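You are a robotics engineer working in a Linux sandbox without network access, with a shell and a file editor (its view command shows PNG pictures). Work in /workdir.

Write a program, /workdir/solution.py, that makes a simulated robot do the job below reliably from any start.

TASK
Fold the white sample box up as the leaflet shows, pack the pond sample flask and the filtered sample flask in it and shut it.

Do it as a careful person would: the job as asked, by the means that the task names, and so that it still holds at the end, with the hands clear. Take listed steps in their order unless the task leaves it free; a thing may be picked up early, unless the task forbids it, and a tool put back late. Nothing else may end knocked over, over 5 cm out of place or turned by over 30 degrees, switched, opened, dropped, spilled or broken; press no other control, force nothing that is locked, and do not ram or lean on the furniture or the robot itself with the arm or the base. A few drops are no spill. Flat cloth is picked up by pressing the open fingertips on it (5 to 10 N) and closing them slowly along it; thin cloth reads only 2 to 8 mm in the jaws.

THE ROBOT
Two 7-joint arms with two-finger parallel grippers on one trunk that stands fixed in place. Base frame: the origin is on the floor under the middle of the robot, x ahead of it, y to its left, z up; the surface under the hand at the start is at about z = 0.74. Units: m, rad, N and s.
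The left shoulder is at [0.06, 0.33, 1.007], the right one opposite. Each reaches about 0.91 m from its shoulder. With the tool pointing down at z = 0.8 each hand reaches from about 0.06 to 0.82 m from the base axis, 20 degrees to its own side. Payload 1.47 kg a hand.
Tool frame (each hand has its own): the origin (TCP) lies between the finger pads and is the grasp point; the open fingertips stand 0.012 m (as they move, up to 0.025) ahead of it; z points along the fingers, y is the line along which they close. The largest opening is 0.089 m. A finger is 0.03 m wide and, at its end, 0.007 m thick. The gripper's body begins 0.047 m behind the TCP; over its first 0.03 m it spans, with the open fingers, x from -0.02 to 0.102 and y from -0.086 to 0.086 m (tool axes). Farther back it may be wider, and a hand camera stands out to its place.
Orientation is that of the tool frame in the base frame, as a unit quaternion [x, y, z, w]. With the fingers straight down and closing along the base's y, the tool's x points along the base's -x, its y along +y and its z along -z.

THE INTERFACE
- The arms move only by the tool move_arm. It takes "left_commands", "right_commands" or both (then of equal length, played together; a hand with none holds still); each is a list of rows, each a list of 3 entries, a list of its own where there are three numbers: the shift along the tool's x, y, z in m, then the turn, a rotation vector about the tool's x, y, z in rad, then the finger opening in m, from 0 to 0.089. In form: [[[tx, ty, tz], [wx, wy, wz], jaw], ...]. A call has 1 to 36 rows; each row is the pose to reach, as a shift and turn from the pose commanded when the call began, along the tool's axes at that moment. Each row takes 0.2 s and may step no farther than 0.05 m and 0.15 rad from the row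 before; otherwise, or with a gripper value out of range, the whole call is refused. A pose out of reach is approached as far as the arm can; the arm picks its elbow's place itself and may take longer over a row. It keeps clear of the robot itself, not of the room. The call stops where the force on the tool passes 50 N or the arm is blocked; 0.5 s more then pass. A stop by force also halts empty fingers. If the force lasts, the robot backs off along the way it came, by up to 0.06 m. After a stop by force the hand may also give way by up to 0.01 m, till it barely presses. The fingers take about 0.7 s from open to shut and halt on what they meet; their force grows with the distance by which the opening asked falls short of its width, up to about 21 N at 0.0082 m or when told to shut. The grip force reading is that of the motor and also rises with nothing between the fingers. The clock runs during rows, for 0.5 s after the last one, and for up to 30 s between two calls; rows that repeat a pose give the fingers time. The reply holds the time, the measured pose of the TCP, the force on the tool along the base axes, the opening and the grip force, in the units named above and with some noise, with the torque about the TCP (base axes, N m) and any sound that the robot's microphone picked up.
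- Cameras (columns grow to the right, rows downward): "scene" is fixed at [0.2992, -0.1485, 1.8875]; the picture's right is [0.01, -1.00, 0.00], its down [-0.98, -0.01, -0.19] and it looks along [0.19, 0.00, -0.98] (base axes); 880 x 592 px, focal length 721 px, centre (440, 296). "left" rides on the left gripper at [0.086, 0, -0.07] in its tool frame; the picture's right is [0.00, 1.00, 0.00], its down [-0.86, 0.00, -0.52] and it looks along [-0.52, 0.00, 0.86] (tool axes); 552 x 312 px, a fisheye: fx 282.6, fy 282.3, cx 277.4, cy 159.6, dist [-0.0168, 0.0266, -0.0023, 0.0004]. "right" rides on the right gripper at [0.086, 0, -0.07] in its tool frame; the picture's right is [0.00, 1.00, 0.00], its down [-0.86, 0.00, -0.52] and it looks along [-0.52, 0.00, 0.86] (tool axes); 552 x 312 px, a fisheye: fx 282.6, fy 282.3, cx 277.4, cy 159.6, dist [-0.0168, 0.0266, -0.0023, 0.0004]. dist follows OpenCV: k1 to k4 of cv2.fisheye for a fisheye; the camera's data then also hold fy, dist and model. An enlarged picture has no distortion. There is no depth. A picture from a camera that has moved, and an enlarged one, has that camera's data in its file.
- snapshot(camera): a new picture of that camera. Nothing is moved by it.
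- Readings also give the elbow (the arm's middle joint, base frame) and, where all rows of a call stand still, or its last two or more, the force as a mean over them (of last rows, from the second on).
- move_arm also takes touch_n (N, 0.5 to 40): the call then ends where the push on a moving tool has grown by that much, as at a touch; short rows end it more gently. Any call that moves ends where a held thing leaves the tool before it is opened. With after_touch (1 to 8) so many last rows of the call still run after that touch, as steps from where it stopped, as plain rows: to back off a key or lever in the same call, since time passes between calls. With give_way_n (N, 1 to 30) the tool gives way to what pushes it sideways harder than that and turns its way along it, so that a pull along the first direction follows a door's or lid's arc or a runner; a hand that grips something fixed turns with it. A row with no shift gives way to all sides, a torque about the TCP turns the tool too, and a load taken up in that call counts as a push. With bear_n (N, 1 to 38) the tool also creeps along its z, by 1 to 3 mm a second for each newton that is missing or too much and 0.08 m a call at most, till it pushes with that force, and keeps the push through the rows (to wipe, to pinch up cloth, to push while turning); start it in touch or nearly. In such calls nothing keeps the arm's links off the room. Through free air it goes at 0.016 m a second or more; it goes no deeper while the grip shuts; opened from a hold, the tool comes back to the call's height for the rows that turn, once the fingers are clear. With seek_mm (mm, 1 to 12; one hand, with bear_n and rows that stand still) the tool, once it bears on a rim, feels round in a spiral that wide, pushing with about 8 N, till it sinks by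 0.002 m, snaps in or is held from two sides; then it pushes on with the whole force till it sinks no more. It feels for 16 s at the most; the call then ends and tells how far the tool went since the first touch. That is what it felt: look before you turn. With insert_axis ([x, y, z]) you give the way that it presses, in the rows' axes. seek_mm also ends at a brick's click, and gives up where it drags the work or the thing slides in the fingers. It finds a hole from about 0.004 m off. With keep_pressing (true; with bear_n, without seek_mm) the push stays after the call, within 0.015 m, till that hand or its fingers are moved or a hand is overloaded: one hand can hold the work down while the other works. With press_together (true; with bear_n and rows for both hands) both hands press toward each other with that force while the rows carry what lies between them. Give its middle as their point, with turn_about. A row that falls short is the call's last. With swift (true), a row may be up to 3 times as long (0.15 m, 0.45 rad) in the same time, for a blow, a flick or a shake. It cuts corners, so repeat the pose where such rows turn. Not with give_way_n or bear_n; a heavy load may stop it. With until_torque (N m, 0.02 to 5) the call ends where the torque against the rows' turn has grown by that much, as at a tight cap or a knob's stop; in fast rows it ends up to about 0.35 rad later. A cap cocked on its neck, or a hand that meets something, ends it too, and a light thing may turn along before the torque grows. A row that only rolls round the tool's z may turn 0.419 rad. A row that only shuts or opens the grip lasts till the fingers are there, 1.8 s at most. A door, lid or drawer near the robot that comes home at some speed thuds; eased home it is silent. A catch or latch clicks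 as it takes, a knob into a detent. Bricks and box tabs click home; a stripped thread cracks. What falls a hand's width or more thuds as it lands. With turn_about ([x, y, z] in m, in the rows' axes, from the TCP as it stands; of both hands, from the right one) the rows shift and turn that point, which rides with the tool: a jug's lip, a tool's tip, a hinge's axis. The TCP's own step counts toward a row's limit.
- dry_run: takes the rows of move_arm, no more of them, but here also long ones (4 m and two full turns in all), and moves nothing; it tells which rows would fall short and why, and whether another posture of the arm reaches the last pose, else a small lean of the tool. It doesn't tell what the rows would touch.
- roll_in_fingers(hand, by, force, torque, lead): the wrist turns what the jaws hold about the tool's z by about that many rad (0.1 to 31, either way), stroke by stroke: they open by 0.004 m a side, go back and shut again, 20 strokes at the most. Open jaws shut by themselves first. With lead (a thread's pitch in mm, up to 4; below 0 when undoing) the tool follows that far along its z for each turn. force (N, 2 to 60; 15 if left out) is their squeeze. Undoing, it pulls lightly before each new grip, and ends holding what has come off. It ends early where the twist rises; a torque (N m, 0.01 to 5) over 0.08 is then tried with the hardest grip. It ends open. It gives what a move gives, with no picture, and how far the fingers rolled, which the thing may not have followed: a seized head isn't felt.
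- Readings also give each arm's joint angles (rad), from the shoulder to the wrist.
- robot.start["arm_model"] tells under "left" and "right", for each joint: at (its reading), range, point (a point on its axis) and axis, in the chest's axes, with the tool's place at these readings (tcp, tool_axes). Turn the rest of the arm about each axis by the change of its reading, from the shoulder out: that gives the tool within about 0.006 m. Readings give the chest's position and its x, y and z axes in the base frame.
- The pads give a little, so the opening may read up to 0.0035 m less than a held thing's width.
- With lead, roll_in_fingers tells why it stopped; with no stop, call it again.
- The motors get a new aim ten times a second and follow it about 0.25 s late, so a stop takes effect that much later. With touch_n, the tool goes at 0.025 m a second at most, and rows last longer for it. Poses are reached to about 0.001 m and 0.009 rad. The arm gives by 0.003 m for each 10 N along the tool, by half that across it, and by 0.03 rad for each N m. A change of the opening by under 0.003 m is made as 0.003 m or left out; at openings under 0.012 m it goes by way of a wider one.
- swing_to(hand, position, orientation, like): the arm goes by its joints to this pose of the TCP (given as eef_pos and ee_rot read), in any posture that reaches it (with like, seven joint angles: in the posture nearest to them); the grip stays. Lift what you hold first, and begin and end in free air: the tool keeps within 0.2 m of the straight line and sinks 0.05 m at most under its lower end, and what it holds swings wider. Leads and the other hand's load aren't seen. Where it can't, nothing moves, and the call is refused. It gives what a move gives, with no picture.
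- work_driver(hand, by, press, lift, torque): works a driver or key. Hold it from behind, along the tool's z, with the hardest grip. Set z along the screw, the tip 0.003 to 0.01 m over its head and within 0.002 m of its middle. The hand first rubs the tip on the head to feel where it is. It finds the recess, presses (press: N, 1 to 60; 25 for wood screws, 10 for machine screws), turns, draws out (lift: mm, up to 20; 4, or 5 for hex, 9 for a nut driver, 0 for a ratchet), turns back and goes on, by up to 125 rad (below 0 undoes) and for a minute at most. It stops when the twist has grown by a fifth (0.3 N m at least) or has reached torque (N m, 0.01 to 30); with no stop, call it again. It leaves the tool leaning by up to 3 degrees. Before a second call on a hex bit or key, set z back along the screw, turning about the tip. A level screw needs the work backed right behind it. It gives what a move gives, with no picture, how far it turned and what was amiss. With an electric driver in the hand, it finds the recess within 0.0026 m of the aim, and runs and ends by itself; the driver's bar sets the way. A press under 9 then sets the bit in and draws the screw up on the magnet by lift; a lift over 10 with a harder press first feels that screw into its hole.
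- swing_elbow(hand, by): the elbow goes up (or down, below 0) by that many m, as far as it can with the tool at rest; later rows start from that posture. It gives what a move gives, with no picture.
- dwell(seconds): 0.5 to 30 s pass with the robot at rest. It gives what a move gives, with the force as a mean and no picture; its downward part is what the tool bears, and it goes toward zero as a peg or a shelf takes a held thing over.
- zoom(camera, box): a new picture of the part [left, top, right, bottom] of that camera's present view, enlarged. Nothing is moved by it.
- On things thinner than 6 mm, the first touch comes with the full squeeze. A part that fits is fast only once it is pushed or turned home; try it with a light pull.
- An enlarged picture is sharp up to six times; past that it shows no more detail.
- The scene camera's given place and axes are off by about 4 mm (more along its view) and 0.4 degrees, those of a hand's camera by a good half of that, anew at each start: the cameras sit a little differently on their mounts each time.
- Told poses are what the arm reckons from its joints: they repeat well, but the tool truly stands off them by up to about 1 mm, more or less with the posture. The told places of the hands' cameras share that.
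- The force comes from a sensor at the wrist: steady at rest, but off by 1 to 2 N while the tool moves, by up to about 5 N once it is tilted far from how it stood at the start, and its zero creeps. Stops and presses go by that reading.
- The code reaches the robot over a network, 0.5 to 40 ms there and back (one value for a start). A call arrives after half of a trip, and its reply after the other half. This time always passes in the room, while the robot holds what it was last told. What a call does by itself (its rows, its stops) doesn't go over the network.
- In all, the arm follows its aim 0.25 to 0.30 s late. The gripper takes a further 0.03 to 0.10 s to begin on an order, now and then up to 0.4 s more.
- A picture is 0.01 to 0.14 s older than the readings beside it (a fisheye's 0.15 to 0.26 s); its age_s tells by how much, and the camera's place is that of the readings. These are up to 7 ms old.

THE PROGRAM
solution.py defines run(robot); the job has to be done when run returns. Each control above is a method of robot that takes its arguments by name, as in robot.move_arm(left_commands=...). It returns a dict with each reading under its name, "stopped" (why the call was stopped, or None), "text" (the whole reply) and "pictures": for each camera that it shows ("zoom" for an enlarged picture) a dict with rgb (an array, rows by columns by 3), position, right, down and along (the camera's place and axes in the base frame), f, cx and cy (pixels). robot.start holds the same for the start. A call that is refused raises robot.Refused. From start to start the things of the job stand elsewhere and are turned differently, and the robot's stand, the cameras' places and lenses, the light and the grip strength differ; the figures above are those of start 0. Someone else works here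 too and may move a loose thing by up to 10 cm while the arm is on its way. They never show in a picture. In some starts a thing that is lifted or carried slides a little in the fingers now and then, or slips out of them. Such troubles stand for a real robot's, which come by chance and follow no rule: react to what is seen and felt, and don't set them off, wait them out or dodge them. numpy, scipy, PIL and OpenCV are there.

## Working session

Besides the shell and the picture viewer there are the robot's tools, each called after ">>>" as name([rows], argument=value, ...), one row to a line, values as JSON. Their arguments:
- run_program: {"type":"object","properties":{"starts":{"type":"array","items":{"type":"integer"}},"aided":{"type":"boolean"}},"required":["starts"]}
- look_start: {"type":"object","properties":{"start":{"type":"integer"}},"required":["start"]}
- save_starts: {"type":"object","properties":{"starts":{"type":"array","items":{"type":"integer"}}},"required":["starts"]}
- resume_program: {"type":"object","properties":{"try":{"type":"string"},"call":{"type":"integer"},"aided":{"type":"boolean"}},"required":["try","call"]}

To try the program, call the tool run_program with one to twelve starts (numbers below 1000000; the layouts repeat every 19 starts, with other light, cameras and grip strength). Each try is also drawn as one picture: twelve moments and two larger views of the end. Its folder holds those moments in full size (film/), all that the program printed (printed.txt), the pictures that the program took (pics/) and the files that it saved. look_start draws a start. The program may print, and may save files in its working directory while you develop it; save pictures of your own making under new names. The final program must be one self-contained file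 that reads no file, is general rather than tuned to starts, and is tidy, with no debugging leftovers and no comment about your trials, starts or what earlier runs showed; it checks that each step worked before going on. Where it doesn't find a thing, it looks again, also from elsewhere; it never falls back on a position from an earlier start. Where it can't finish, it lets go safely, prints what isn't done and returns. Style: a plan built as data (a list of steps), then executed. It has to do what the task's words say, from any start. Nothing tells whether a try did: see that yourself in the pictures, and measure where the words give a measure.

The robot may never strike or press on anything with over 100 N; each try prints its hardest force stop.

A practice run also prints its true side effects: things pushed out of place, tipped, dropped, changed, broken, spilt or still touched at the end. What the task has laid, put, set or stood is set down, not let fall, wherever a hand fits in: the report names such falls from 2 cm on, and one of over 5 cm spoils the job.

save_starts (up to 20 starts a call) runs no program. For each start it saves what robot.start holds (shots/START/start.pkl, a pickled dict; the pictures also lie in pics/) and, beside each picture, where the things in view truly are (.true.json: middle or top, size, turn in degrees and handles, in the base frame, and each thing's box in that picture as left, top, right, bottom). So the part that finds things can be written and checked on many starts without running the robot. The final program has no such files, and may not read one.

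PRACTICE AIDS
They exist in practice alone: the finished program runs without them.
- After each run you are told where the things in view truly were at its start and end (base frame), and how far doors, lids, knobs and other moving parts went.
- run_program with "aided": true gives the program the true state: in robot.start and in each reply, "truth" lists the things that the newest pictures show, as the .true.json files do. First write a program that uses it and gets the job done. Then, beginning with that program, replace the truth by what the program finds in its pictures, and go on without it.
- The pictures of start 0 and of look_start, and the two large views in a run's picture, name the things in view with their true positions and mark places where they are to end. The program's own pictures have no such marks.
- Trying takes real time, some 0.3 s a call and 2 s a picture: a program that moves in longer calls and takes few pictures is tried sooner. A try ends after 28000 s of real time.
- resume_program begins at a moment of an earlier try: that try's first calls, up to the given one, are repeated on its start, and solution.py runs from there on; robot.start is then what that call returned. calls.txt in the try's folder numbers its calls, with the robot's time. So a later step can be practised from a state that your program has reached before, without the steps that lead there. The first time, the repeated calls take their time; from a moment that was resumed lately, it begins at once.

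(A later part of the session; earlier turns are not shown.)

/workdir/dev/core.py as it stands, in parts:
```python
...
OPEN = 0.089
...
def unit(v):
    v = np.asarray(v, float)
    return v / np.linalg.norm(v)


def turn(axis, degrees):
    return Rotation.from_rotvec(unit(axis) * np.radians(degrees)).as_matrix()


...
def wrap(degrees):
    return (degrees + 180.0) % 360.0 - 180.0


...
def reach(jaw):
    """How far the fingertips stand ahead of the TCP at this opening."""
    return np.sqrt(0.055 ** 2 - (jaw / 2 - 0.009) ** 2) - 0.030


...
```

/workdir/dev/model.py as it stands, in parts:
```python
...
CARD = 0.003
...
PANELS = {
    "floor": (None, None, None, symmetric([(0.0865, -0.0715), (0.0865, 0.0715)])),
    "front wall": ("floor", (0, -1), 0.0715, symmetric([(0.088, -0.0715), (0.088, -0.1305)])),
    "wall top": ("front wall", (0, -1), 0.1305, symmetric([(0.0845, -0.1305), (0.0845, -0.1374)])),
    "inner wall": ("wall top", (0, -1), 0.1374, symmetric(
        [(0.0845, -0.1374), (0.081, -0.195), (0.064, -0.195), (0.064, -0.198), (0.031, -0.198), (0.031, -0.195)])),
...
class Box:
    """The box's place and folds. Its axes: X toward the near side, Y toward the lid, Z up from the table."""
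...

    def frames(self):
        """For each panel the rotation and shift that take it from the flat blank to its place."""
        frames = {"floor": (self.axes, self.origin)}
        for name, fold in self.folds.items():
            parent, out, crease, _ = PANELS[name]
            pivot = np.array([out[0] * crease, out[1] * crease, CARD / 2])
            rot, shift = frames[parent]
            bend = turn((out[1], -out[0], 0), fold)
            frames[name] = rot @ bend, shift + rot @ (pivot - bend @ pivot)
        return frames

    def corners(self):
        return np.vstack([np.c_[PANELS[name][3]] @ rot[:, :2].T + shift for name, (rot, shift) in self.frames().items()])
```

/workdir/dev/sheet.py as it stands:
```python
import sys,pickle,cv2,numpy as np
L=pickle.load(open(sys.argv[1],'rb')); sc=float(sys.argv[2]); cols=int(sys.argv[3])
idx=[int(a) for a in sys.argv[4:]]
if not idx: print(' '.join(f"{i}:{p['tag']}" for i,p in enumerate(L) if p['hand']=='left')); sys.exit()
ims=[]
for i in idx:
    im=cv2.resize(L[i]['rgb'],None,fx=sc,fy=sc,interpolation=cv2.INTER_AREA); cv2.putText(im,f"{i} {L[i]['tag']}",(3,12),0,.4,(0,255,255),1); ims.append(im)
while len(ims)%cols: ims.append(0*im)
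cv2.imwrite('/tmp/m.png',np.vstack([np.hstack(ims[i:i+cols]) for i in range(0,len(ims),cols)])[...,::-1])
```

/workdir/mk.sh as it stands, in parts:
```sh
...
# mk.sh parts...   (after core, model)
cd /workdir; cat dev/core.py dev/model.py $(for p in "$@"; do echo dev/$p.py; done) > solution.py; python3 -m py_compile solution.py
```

View /tmp/m.png

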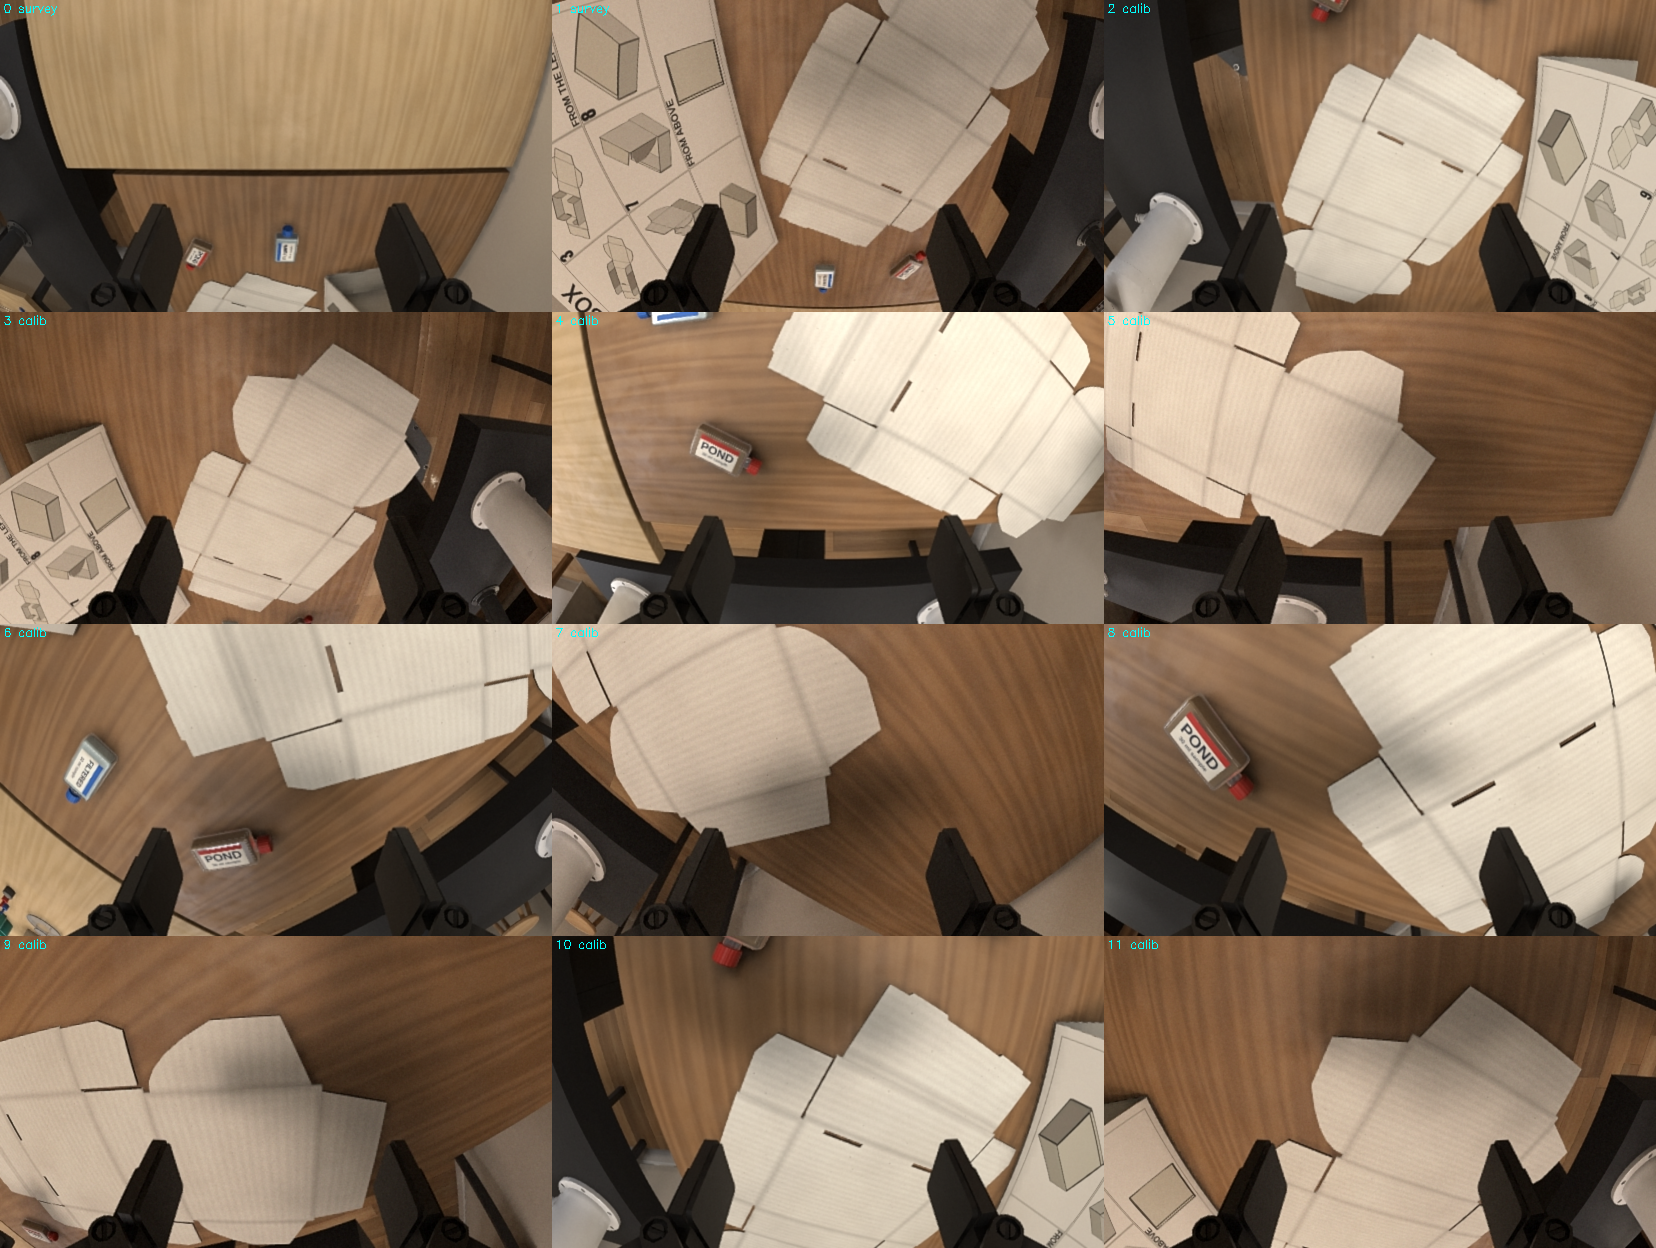

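```bash
cd /workdir && python3 - <<'E'
import pickle,cv2,numpy as np
ims=[]
for s in range(19):
    st=pickle.load(open(f'shots/{s}/start.pkl','rb'))
    im=cv2.resize(st['pictures']['scene']['rgb'],None,fx=.45,fy=.45,interpolation=cv2.INTER_AREA); cv2.putText(im,str(s),(3,14),0,.5,(0,255,255),1); ims.append(im)
ims.append(0*im)
cv2.imwrite('/tmp/m.png',np.vstack([np.hstack(ims[i:i+4]) for i in range(0,20,4)])[...,::-1])
E
```

```text
(no output)
```

View /tmp/m.png

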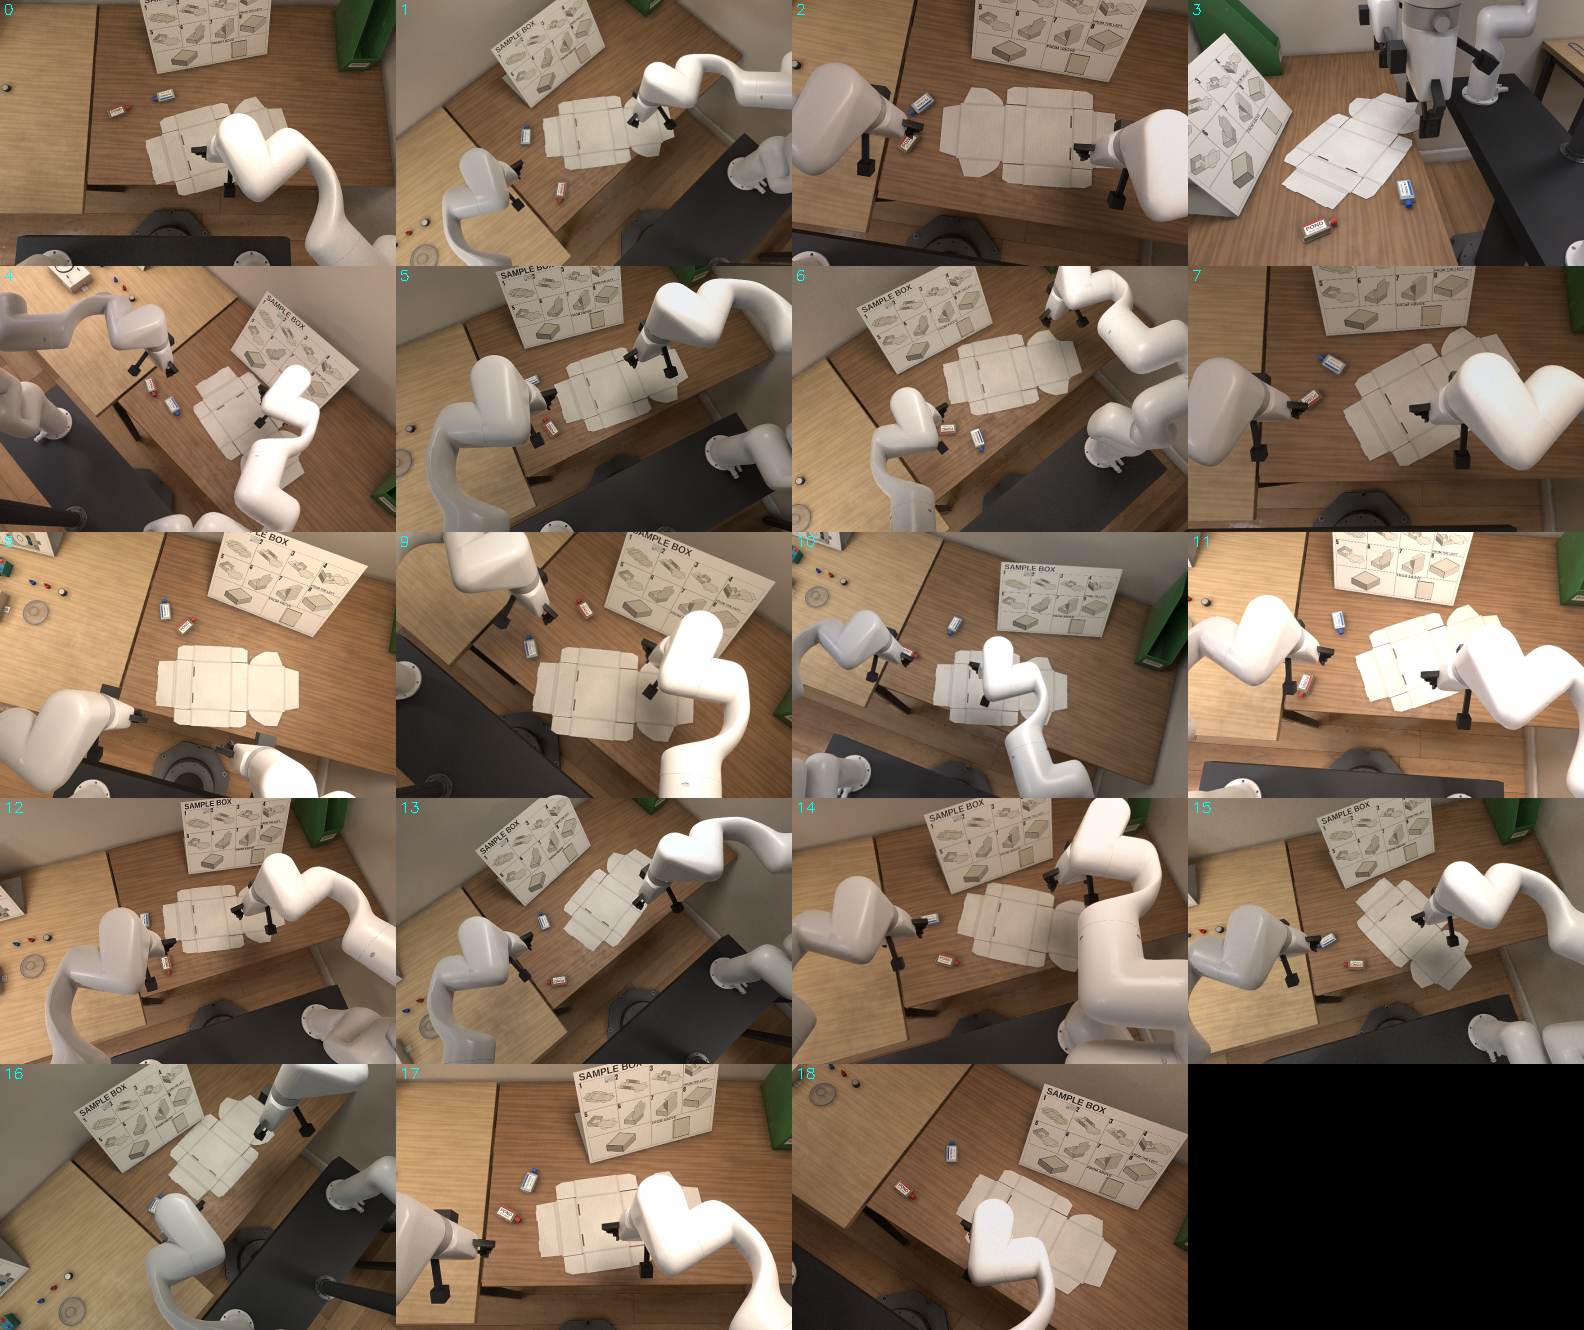

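```bash
cd /workdir && python3 dev/sheet.py runs/045_start14/log.pkl 1 3 34 35 40 41 44 45 48 49 54 55 60 61 72 73 78 79 86 87 90 91 76
```

```text
(no output)
```

View /tmp/m.png

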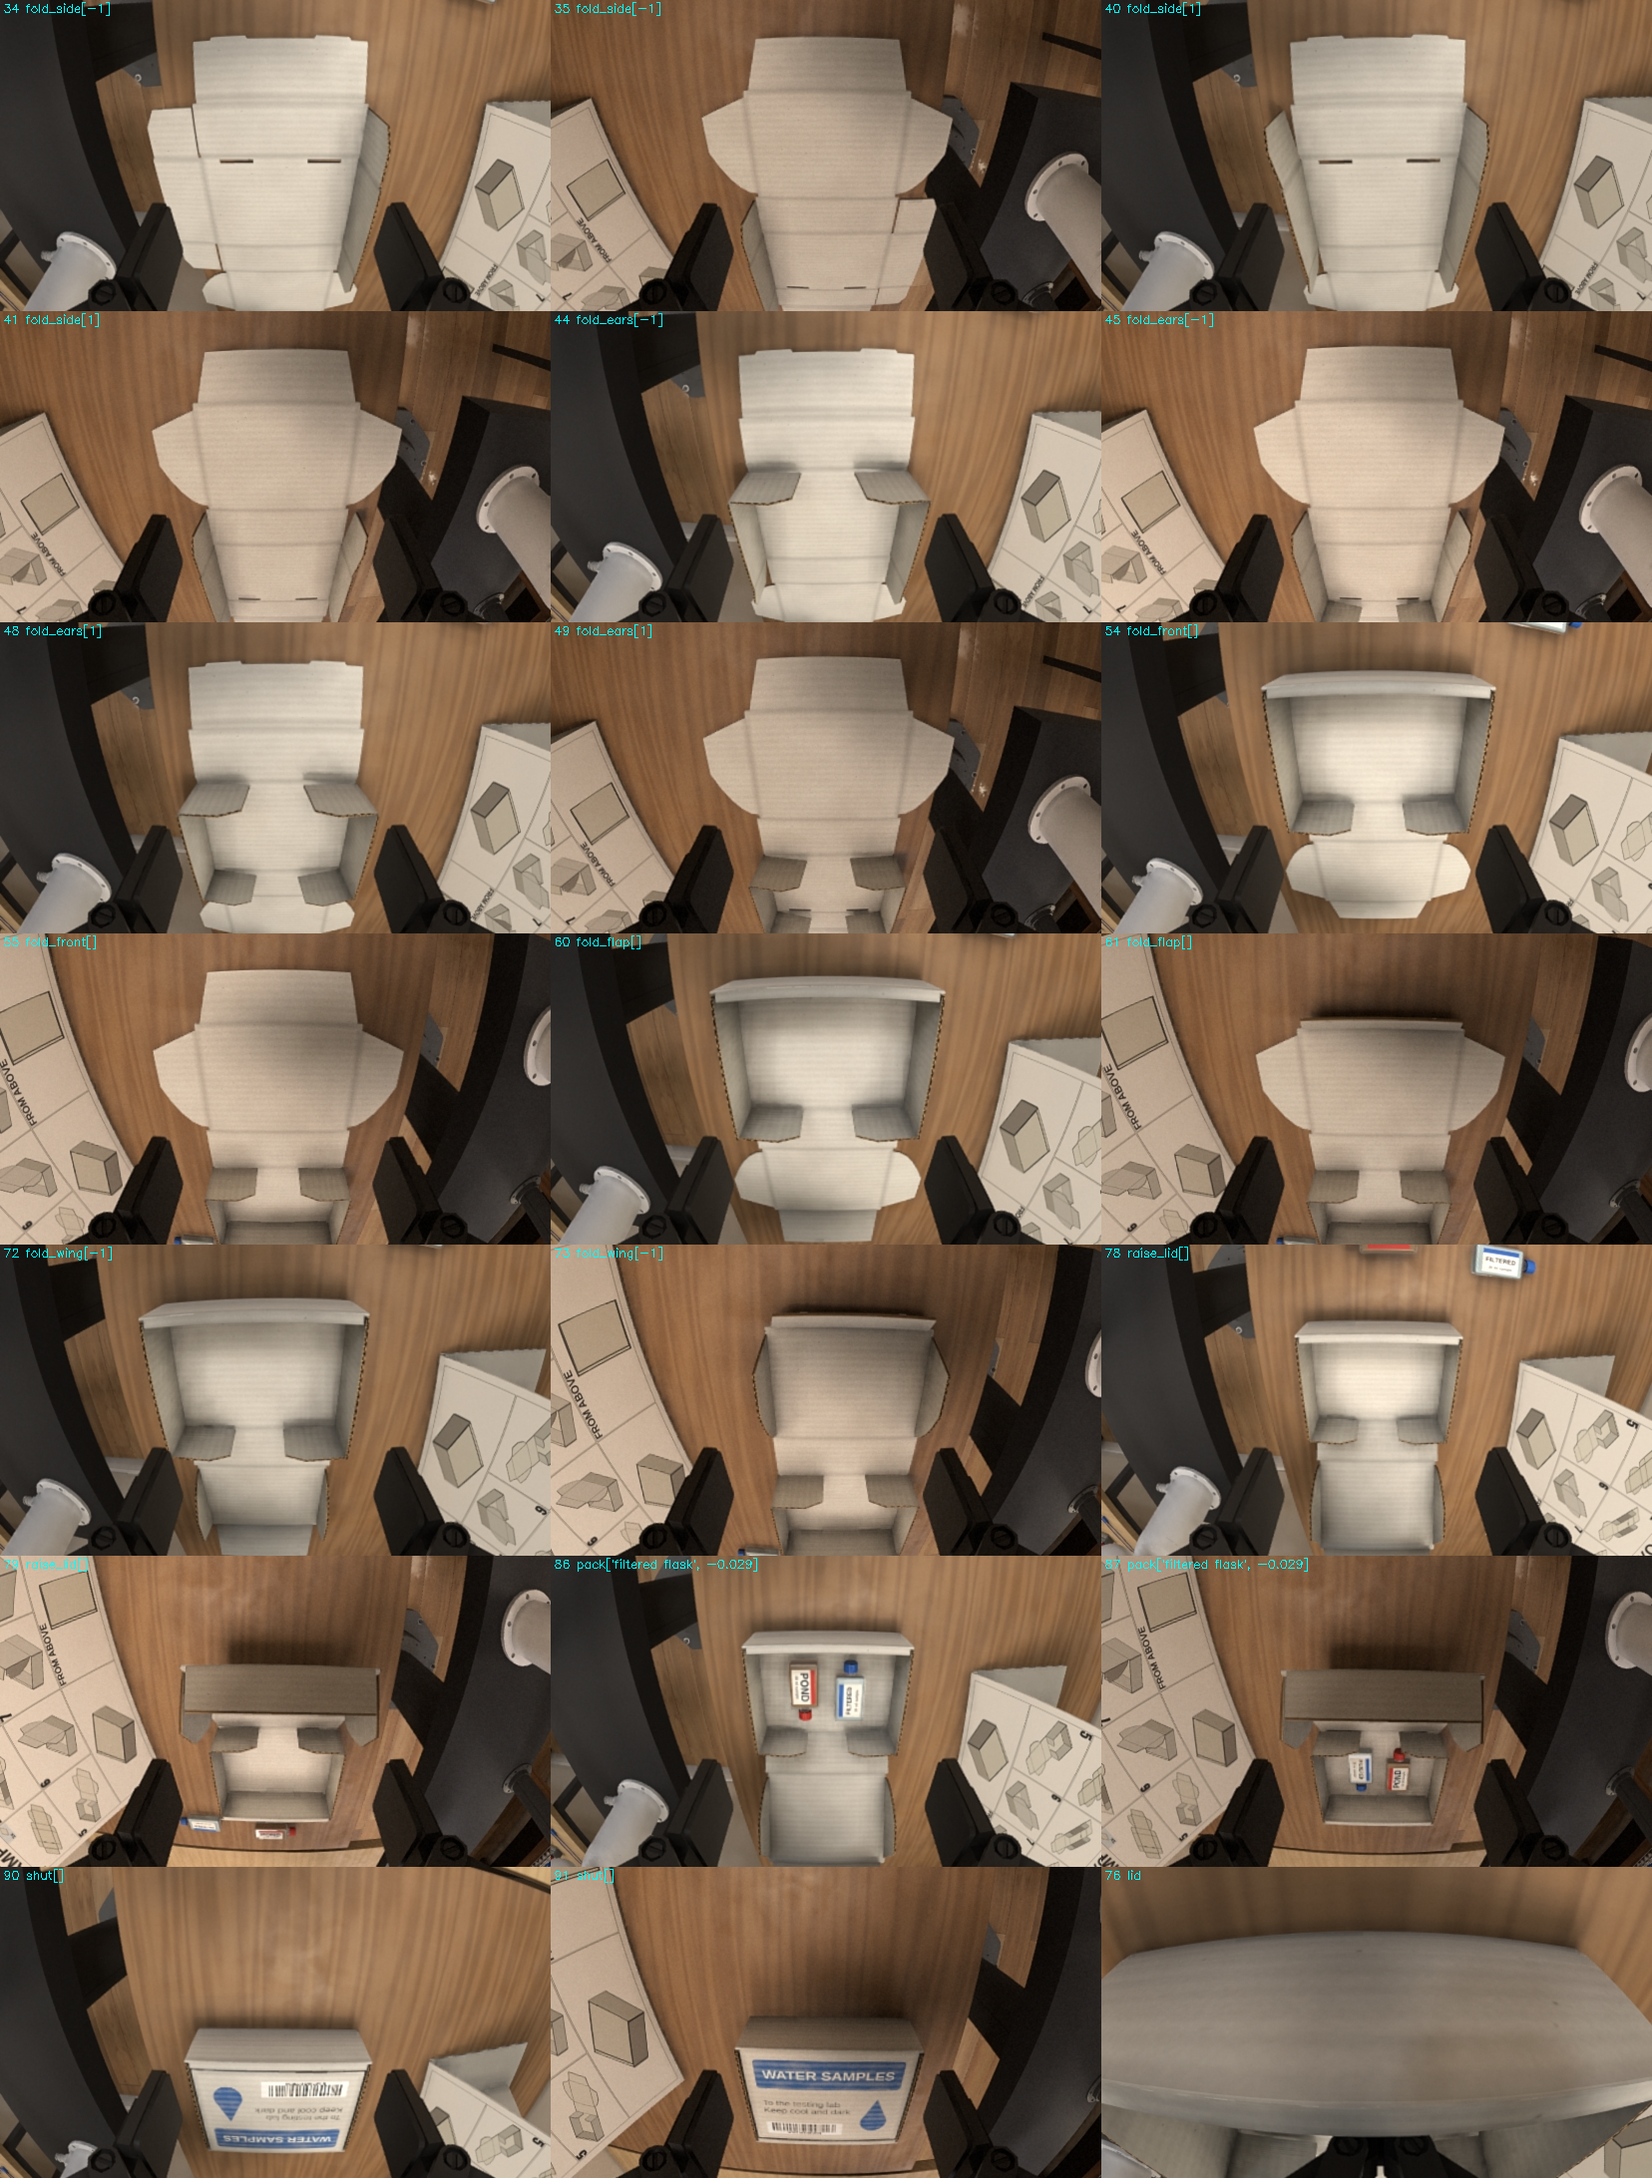

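```bash
cd /workdir && python3 - <<'E'
import pickle,numpy as np
for s in range(0,19,3):
    st=pickle.load(open(f'shots/{s}/start.pkl','rb'))
    for h in ('left','right'):
        p=st['pictures'][h]; print(s,h,p['rgb'].shape,p['f'],p['fy'],p['cx'],p['cy'],p['dist'])
E
for s in 2 8 11 14; do python3 dev/sheet.py runs/045_start$s/log.pkl 1 3 | wc -w; done; du -sh runs; df -h . | tail -1; ls runs/045_start14
```

```text
0 left (312, 552, 3) 282.6 282.3 277.4 159.6 [-0.0168  0.0266 -0.0023  0.0004]
0 right (312, 552, 3) 282.6 282.3 277.4 159.6 [-0.0168  0.0266 -0.0023  0.0004]
3 left (312, 552, 3) 282.6 282.3 277.4 159.6 [-0.0168  0.0266 -0.0023  0.0004]
3 right (312, 552, 3) 282.6 282.3 277.4 159.6 [-0.0168  0.0266 -0.0023  0.0004]
6 left (312, 552, 3) 282.6 282.3 277.4 159.6 [-0.0168  0.0266 -0.0023  0.0004]
6 right (312, 552, 3) 282.6 282.3 277.4 159.6 [-0.0168  0.0266 -0.0023  0.0004]
9 left (312, 552, 3) 282.6 282.3 277.4 159.6 [-0.0168  0.0266 -0.0023  0.0004]
9 right (312, 552, 3) 282.6 282.3 277.4 159.6 [-0.0168  0.0266 -0.0023  0.0004]
12 left (312, 552, 3) 282.6 282.3 277.4 159.6 [-0.0168  0.0266 -0.0023  0.0004]
12 right (312, 552, 3) 282.6 282.3 277.4 159.6 [-0.0168  0.0266 -0.0023  0.0004]
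15 left (312, 552, 3) 282.6 282.3 277.4 159.6 [-0.0168  0.0266 -0.0023  0.0004]
15 right (312, 552, 3) 282.6 282.3 277.4 159.6 [-0.0168  0.0266 -0.0023  0.0004]
18 left (312, 552, 3) 282.6 282.3 277.4 159.6 [-0.0168  0.0266 -0.0023  0.0004]
18 right (312, 552, 3) 282.6 282.3 277.4 159.6 [-0.0168  0.0266 -0.0023  0.0004]
52
19
47
60
985M	runs
/dev/vda        252G  2.5G   79G   3% /
calls.txt
film
film.png
log.pkl
pics
printed.txt
solution.py
```

```bash
cd /workdir && cp dev/job.py old/job_045.py && cp dev/model.py old/model_045.py && cp dev/core.py old/core_045.py && python3 - <<'E'
s=open('dev/core.py').read()
s=s.replace("    return Rotation.from_rotvec(unit(axis) * np.radians(degrees)).as_matrix()\n","    return cv2.Rodrigues(unit(axis) * np.radians(degrees))[0]\n")
open('dev/core.py','w').write(s)
s=open('dev/model.py').read()
a=s.index("    def frames(self):"); 
s=s[:a]+'''    def frames(self):
        """For each panel the rotation and the shift that take it from the flat blank to its place."""
        rots, shifts = {"floor": self.axes}, {"floor": self.origin}
        for name, fold in self.folds.items():
            parent, out, crease, _ = PANELS[name]
            pivot = np.array([out[0] * crease, out[1] * crease, CARD / 2])
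            bend = turn((out[1], -out[0], 0), fold)
            rots[name], shifts[name] = rots[parent] @ bend, shifts[parent] + rots[parent] @ (pivot - bend @ pivot)
        return np.array(list(rots.values())), np.array(list(shifts.values()))

    def corners(self):
        return np.vstack([np.array(panel[3]) @ rot[:, :2].T + shift for panel, rot, shift in zip(PANELS.values(), *self.frames())])

    def folded(self, folds):
        return Box(self.origin, self.yaw, {**self.folds, **folds})

    def changed(self, by):
        """The box after a change of x, y, yaw and, as far as given, of each fold."""
        folds = {name: self.folds[name] + more for name, more in zip(self.folds, by[3:])}
        return Box(self.origin + [by[0], by[1], 0], self.yaw + by[2], {**self.folds, **folds})
'''
open('dev/model.py','w').write(s)
E
cat > dev/eyes.py <<'E'


def chart(grain=0.0005, spacing=0.005):
    """A map of the flat blank's panels, and points along their rims: panel, place, outward normal."""
    atlas, rims = np.full((1400, 1400), -1, np.int8), []
    for number, (_, _, _, corners) in enumerate(PANELS.values()):
        corners = np.array(corners)
        cv2.fillPoly(atlas, [np.round(corners / grain).astype(np.int32) + 700], number)
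        for a, b in zip(corners, np.roll(corners, -1, axis=0)):
            normal = unit([b[1] - a[1], a[0] - b[0]]) * np.sign(cv2.contourArea(corners.astype(np.float32), True))
            count = int(np.linalg.norm(b - a) / spacing)
            rims += [[number, *(a + (b - a) * (k + 0.5) / count), *normal] for k in range(count)]
    rims = np.array(rims)

    def panel_at(spots):
        cells = np.clip(spots / grain + 700.5, 0, 1399).astype(int)
        return atlas[cells[..., 1], cells[..., 0]]

    return panel_at, rims[:, 0].astype(int), rims[:, 1:3], rims[:, 3:]


panel_at, RIM_PANEL, RIM, RIM_NORMAL = chart()


class View:
    """One picture of a hand's camera."""

    def __init__(self, picture, hand, pose, mount):
        self.lens, self.hand = picture, hand
        self.rgb = picture["rgb"].astype(np.float32)
        self.remount(np.zeros(6))
        self.free = np.ones(self.rgb.shape[:2], np.float32)
        position, rot, jaw = pose
        for side in (1, -1):
            finger = [[x, side * (jaw / 2 + y), z] for x in (-0.02, 0.02) for y, z in
                      ((-0.006, reach(jaw) + 0.005), (0.013, reach(jaw) + 0.005), (0.035, -0.035), (0.035, -0.06), (-0.006, -0.06))]
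            cv2.fillConvexPoly(self.free, cv2.convexHull(self.project(finger @ rot.T + position).astype(np.int32)), 0)
        self.remount(mount)
        red, _, blue = cv2.split(cv2.GaussianBlur(self.rgb, (0, 0), 0.7))
        lit = red > 50
        tint = np.percentile(blue[lit] / red[lit], 15)
        self.wood = np.median(self.rgb[lit & (abs(blue - tint * red) < 0.04 * red)], axis=0)
        self.pale = (blue - red * self.wood[2] / self.wood[0]) / self.wood[0]

    def remount(self, error):
        """Correct the camera's told place by a shift and a turn in its own axes."""
        axes = np.array([self.lens[k] for k in ("right", "down", "along")], float).T
        self.position = self.lens["position"] + axes @ error[:3]
        self.axes = axes @ cv2.Rodrigues(np.radians(error[3:]))[0]

    def project(self, points):
        lens, local = self.lens, (points - self.position) @ self.axes
        radius = np.hypot(local[..., 0], local[..., 1]) + 1e-12
        angle = np.arctan2(radius, local[..., 2])
        scale = angle * np.polyval([*lens["dist"][::-1], 1], angle ** 2) / radius
        return local[..., :2] * scale[..., None] * [lens["f"], lens["fy"]] + [lens["cx"], lens["cy"]]

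    @staticmethod
    def read(image, pixels):
        return cv2.remap(image, pixels.astype(np.float32), None, cv2.INTER_LINEAR)

    def rims(self, box, depth):
        """The panels' rims that stand out from what lies behind them: their numbers, their places on the blank,
        their pixels and normals, and how sharply the picture changes at each step along the normal."""
        rots, shifts = box.frames()
        eye = np.einsum("pji,pj->pi", rots, self.position - shifts)
        face = np.where(eye[:, 2] > CARD / 2, CARD, 0.0)

        def struck(rays):
            rays = rays @ rots
            lengths = (face - eye[:, 2])[:, None] / (rays[..., 2] + 1e-12)
            hit = panel_at(eye[:, None, :2] + lengths[..., None] * rays[..., :2]) == np.arange(len(rots))[:, None]
            lengths = np.where(hit & (lengths > 0), lengths, np.inf)
            return lengths.argmin(0), lengths.min(0)

        spots, rots_ = np.c_[RIM, face[RIM_PANEL]], rots[RIM_PANEL]
        rays = np.einsum("nij,nj->ni", rots_, spots) + shifts[RIM_PANEL] - self.position
        ranges = np.linalg.norm(rays, axis=1)
        rays /= ranges[:, None]
        aside = np.cross(rays, np.einsum("nij,nj->ni", rots_[..., :2], RIM_NORMAL @ [[0, 1], [-1, 0]]))
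        aside *= (np.sign(eye[RIM_PANEL, 2] - CARD / 2) / np.linalg.norm(aside, axis=1) / self.lens["f"])[:, None]
        pixels = self.project(self.position + rays)
        normals = self.project(self.position + rays + aside) - pixels
        normals /= np.linalg.norm(normals, axis=1)[:, None]
        profiles = pixels[:, None] + normals[:, None] * np.arange(-depth - 1, depth + 2)[:, None]
        (panel, inner), (_, outer) = struck(rays - 1.5 * aside), struck(rays + 4 * aside)
        keep = (panel == RIM_PANEL) & (inner < 9) & (outer > ranges + 0.012) & (self.read(self.free, profiles).min(1) > 0.99)
        pale = self.read(self.pale, profiles)[keep]
        drop = pale[:, :-2] - pale[:, 2:]
        drop = np.where(np.isinf(outer[keep])[:, None], drop, abs(drop))
        return RIM_PANEL[keep], spots[keep], pixels[keep], normals[keep], drop


def agreement(views, box):
    """Rims that the pictures show where this box has them, less those that they do not."""
    return sum((np.clip(view.rims(box, 2)[-1].max(1) / SHARP, 0, 1) - 0.55).sum() for view in views)


SHARP = 0.08


def adjust(views, model, spread, depths=(10, 6, 3, 3)):
    """The changes, each about as free as `spread` says, with which model(changes) lies best on the pictures' edges."""
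    changes = np.zeros(len(spread))
    for depth in depths:
        box, found = model(changes * spread), []
        for view in views:
            panels, spots, pixels, normals, drop = view.rims(box, depth)
            peak = 1 + (np.minimum(drop, 9) * (1 - 0.5 * np.linspace(-1, 1, 2 * depth + 1) ** 2))[:, 1:-1].argmax(1)
            before, at, after = (drop[np.arange(len(peak)), peak + k] for k in (-1, 0, 1))
            good = (at > 0.6 * SHARP) & (at >= before) & (at >= after)
            offset = peak - depth + (after - before) / (4 * at - 2 * before - 2 * after + 1e-9)
            found.append([a[good] for a in (panels, spots, pixels + normals * offset[:, None], normals, np.minimum(at / SHARP / 2, 1))])

        def misfit(changes):
            rots, shifts = model(changes * spread).frames()
            return np.concatenate([((view.project(np.einsum("nij,nj->ni", rots[panels], spots) + shifts[panels]) - pixels) * normals).sum(1)
                                   for view, (panels, spots, pixels, normals, _) in zip(views, found)])

        errors = misfit(changes)
        slopes = np.array([(misfit(changes + step) - errors) / 0.01 for step in 0.01 * np.eye(len(spread))]).T
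        step = np.zeros(len(spread))
        for scale in np.geomspace(depth / 2, depth / 5, 6):
            weights = np.concatenate([f[-1] for f in found]) / (1 + ((errors + slopes @ step) / scale) ** 2) / NOISE ** 2
            step = -np.linalg.solve(slopes.T * weights @ slopes + np.eye(len(spread)), slopes.T * weights @ errors + changes)
        changes = changes + step
    adjust.rest = errors + slopes @ step
    model(changes * spread)
    return changes * spread
NOISE = 1.5
E
cat > dev/off.py <<'E'
# offline helpers
import pickle,sys,time
np.set_printoptions(precision=4,suppress=True,linewidth=220)
def tool_pose(p):
    A=np.array([p['right'],p['down'],p['along']]).T
    T=np.array([[0,1,0],[-.8560,0,-.5170],[-.5170,0,.8560]]).T
    R=A@T.T; return p['position']-R@[.086,0,-.07],R,OPEN
def load(path):
    L=pickle.load(open(path,'rb'))
    return L
def mkview(p,mounts=None): return View(p,p['hand'],p.get('pose') or tool_pose(p),mounts[p['hand']] if mounts else np.zeros(6))
def overlay(v,box,mode='rgb',sc=2):
    im=v.rgb if mode=='rgb' else np.repeat(np.clip(v.pale*400+60,0,255)[...,None],3,2)
    im=cv2.resize((im*(.7+.3*v.free[...,None])).astype(np.uint8),None,fx=sc,fy=sc,interpolation=cv2.INTER_LINEAR)
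    if box is None: return im
    pn,sp,px,nr,dr=v.rims(box,2)
    for p,n,d in zip(px,nr,dr.max(1)):
        q=(p+.5)*sc-.5
        cv2.circle(im,tuple(np.round(q*16).astype(int).tolist()),int(16*.6*sc),(0,255,0) if d>SHARP else (255,255,0) if d>.55*SHARP else (255,0,255),-1,cv2.LINE_AA,4)
    return im
def sheet(ims,cols):
    while len(ims)%cols: ims.append(0*ims[0])
    cv2.imwrite('/tmp/m.png',np.vstack([np.hstack(ims[i:i+cols]) for i in range(0,len(ims),cols)])[...,::-1])
def diff(b,t): return f"d=({(b.origin-t.origin)[0]*1000:+.1f},{(b.origin-t.origin)[1]*1000:+.1f},{wrap(b.yaw-t.yaw):+.2f}) "+' '.join(f"{''.join(w[0] for w in n.split())}{len(n)}:{t.folds[n]:.0f}>{b.folds[n]:.0f}" for n in b.folds if abs(b.folds[n]-t.folds[n])>3)
E
cat > off.sh <<'E'
#!/bin/sh
cd /workdir; f=$1; shift; cat dev/core.py dev/model.py dev/eyes.py dev/off.py $f > /tmp/off_$$.py; OMP_NUM_THREADS=1 python3 /tmp/off_$$.py "$@"
E
chmod +x off.sh
cat > /tmp/a.py <<'E'
L=load('runs/045_start14/log.pkl')
ims=[]
for i in (28,29,48,49,72,73,78,79):
    v=mkview(L[i]); b=Box(*L[i]['box']); t=time.time(); v.rims(b,2); print(time.time()-t,v.wood,len(RIM))
    ims.append(overlay(v,b,'pale',1.5))
sheet(ims,2)
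E
./off.sh /tmp/a.py
```

```text
0.002149820327758789 [142. 104.  72.] 1092
0.002049684524536133 [127.  88.  57.] 1092
0.0022516250610351562 [139. 102.  70.] 1092
0.0024309158325195312 [118.  82.  53.] 1092
0.002390623092651367 [131.  96.  65.] 1092
0.0023310184478759766 [127.  90.  61.] 1092
0.002486705780029297 [151. 111.  77.] 1092
0.0023696422576904297 [137.  97.  68.] 1092
```

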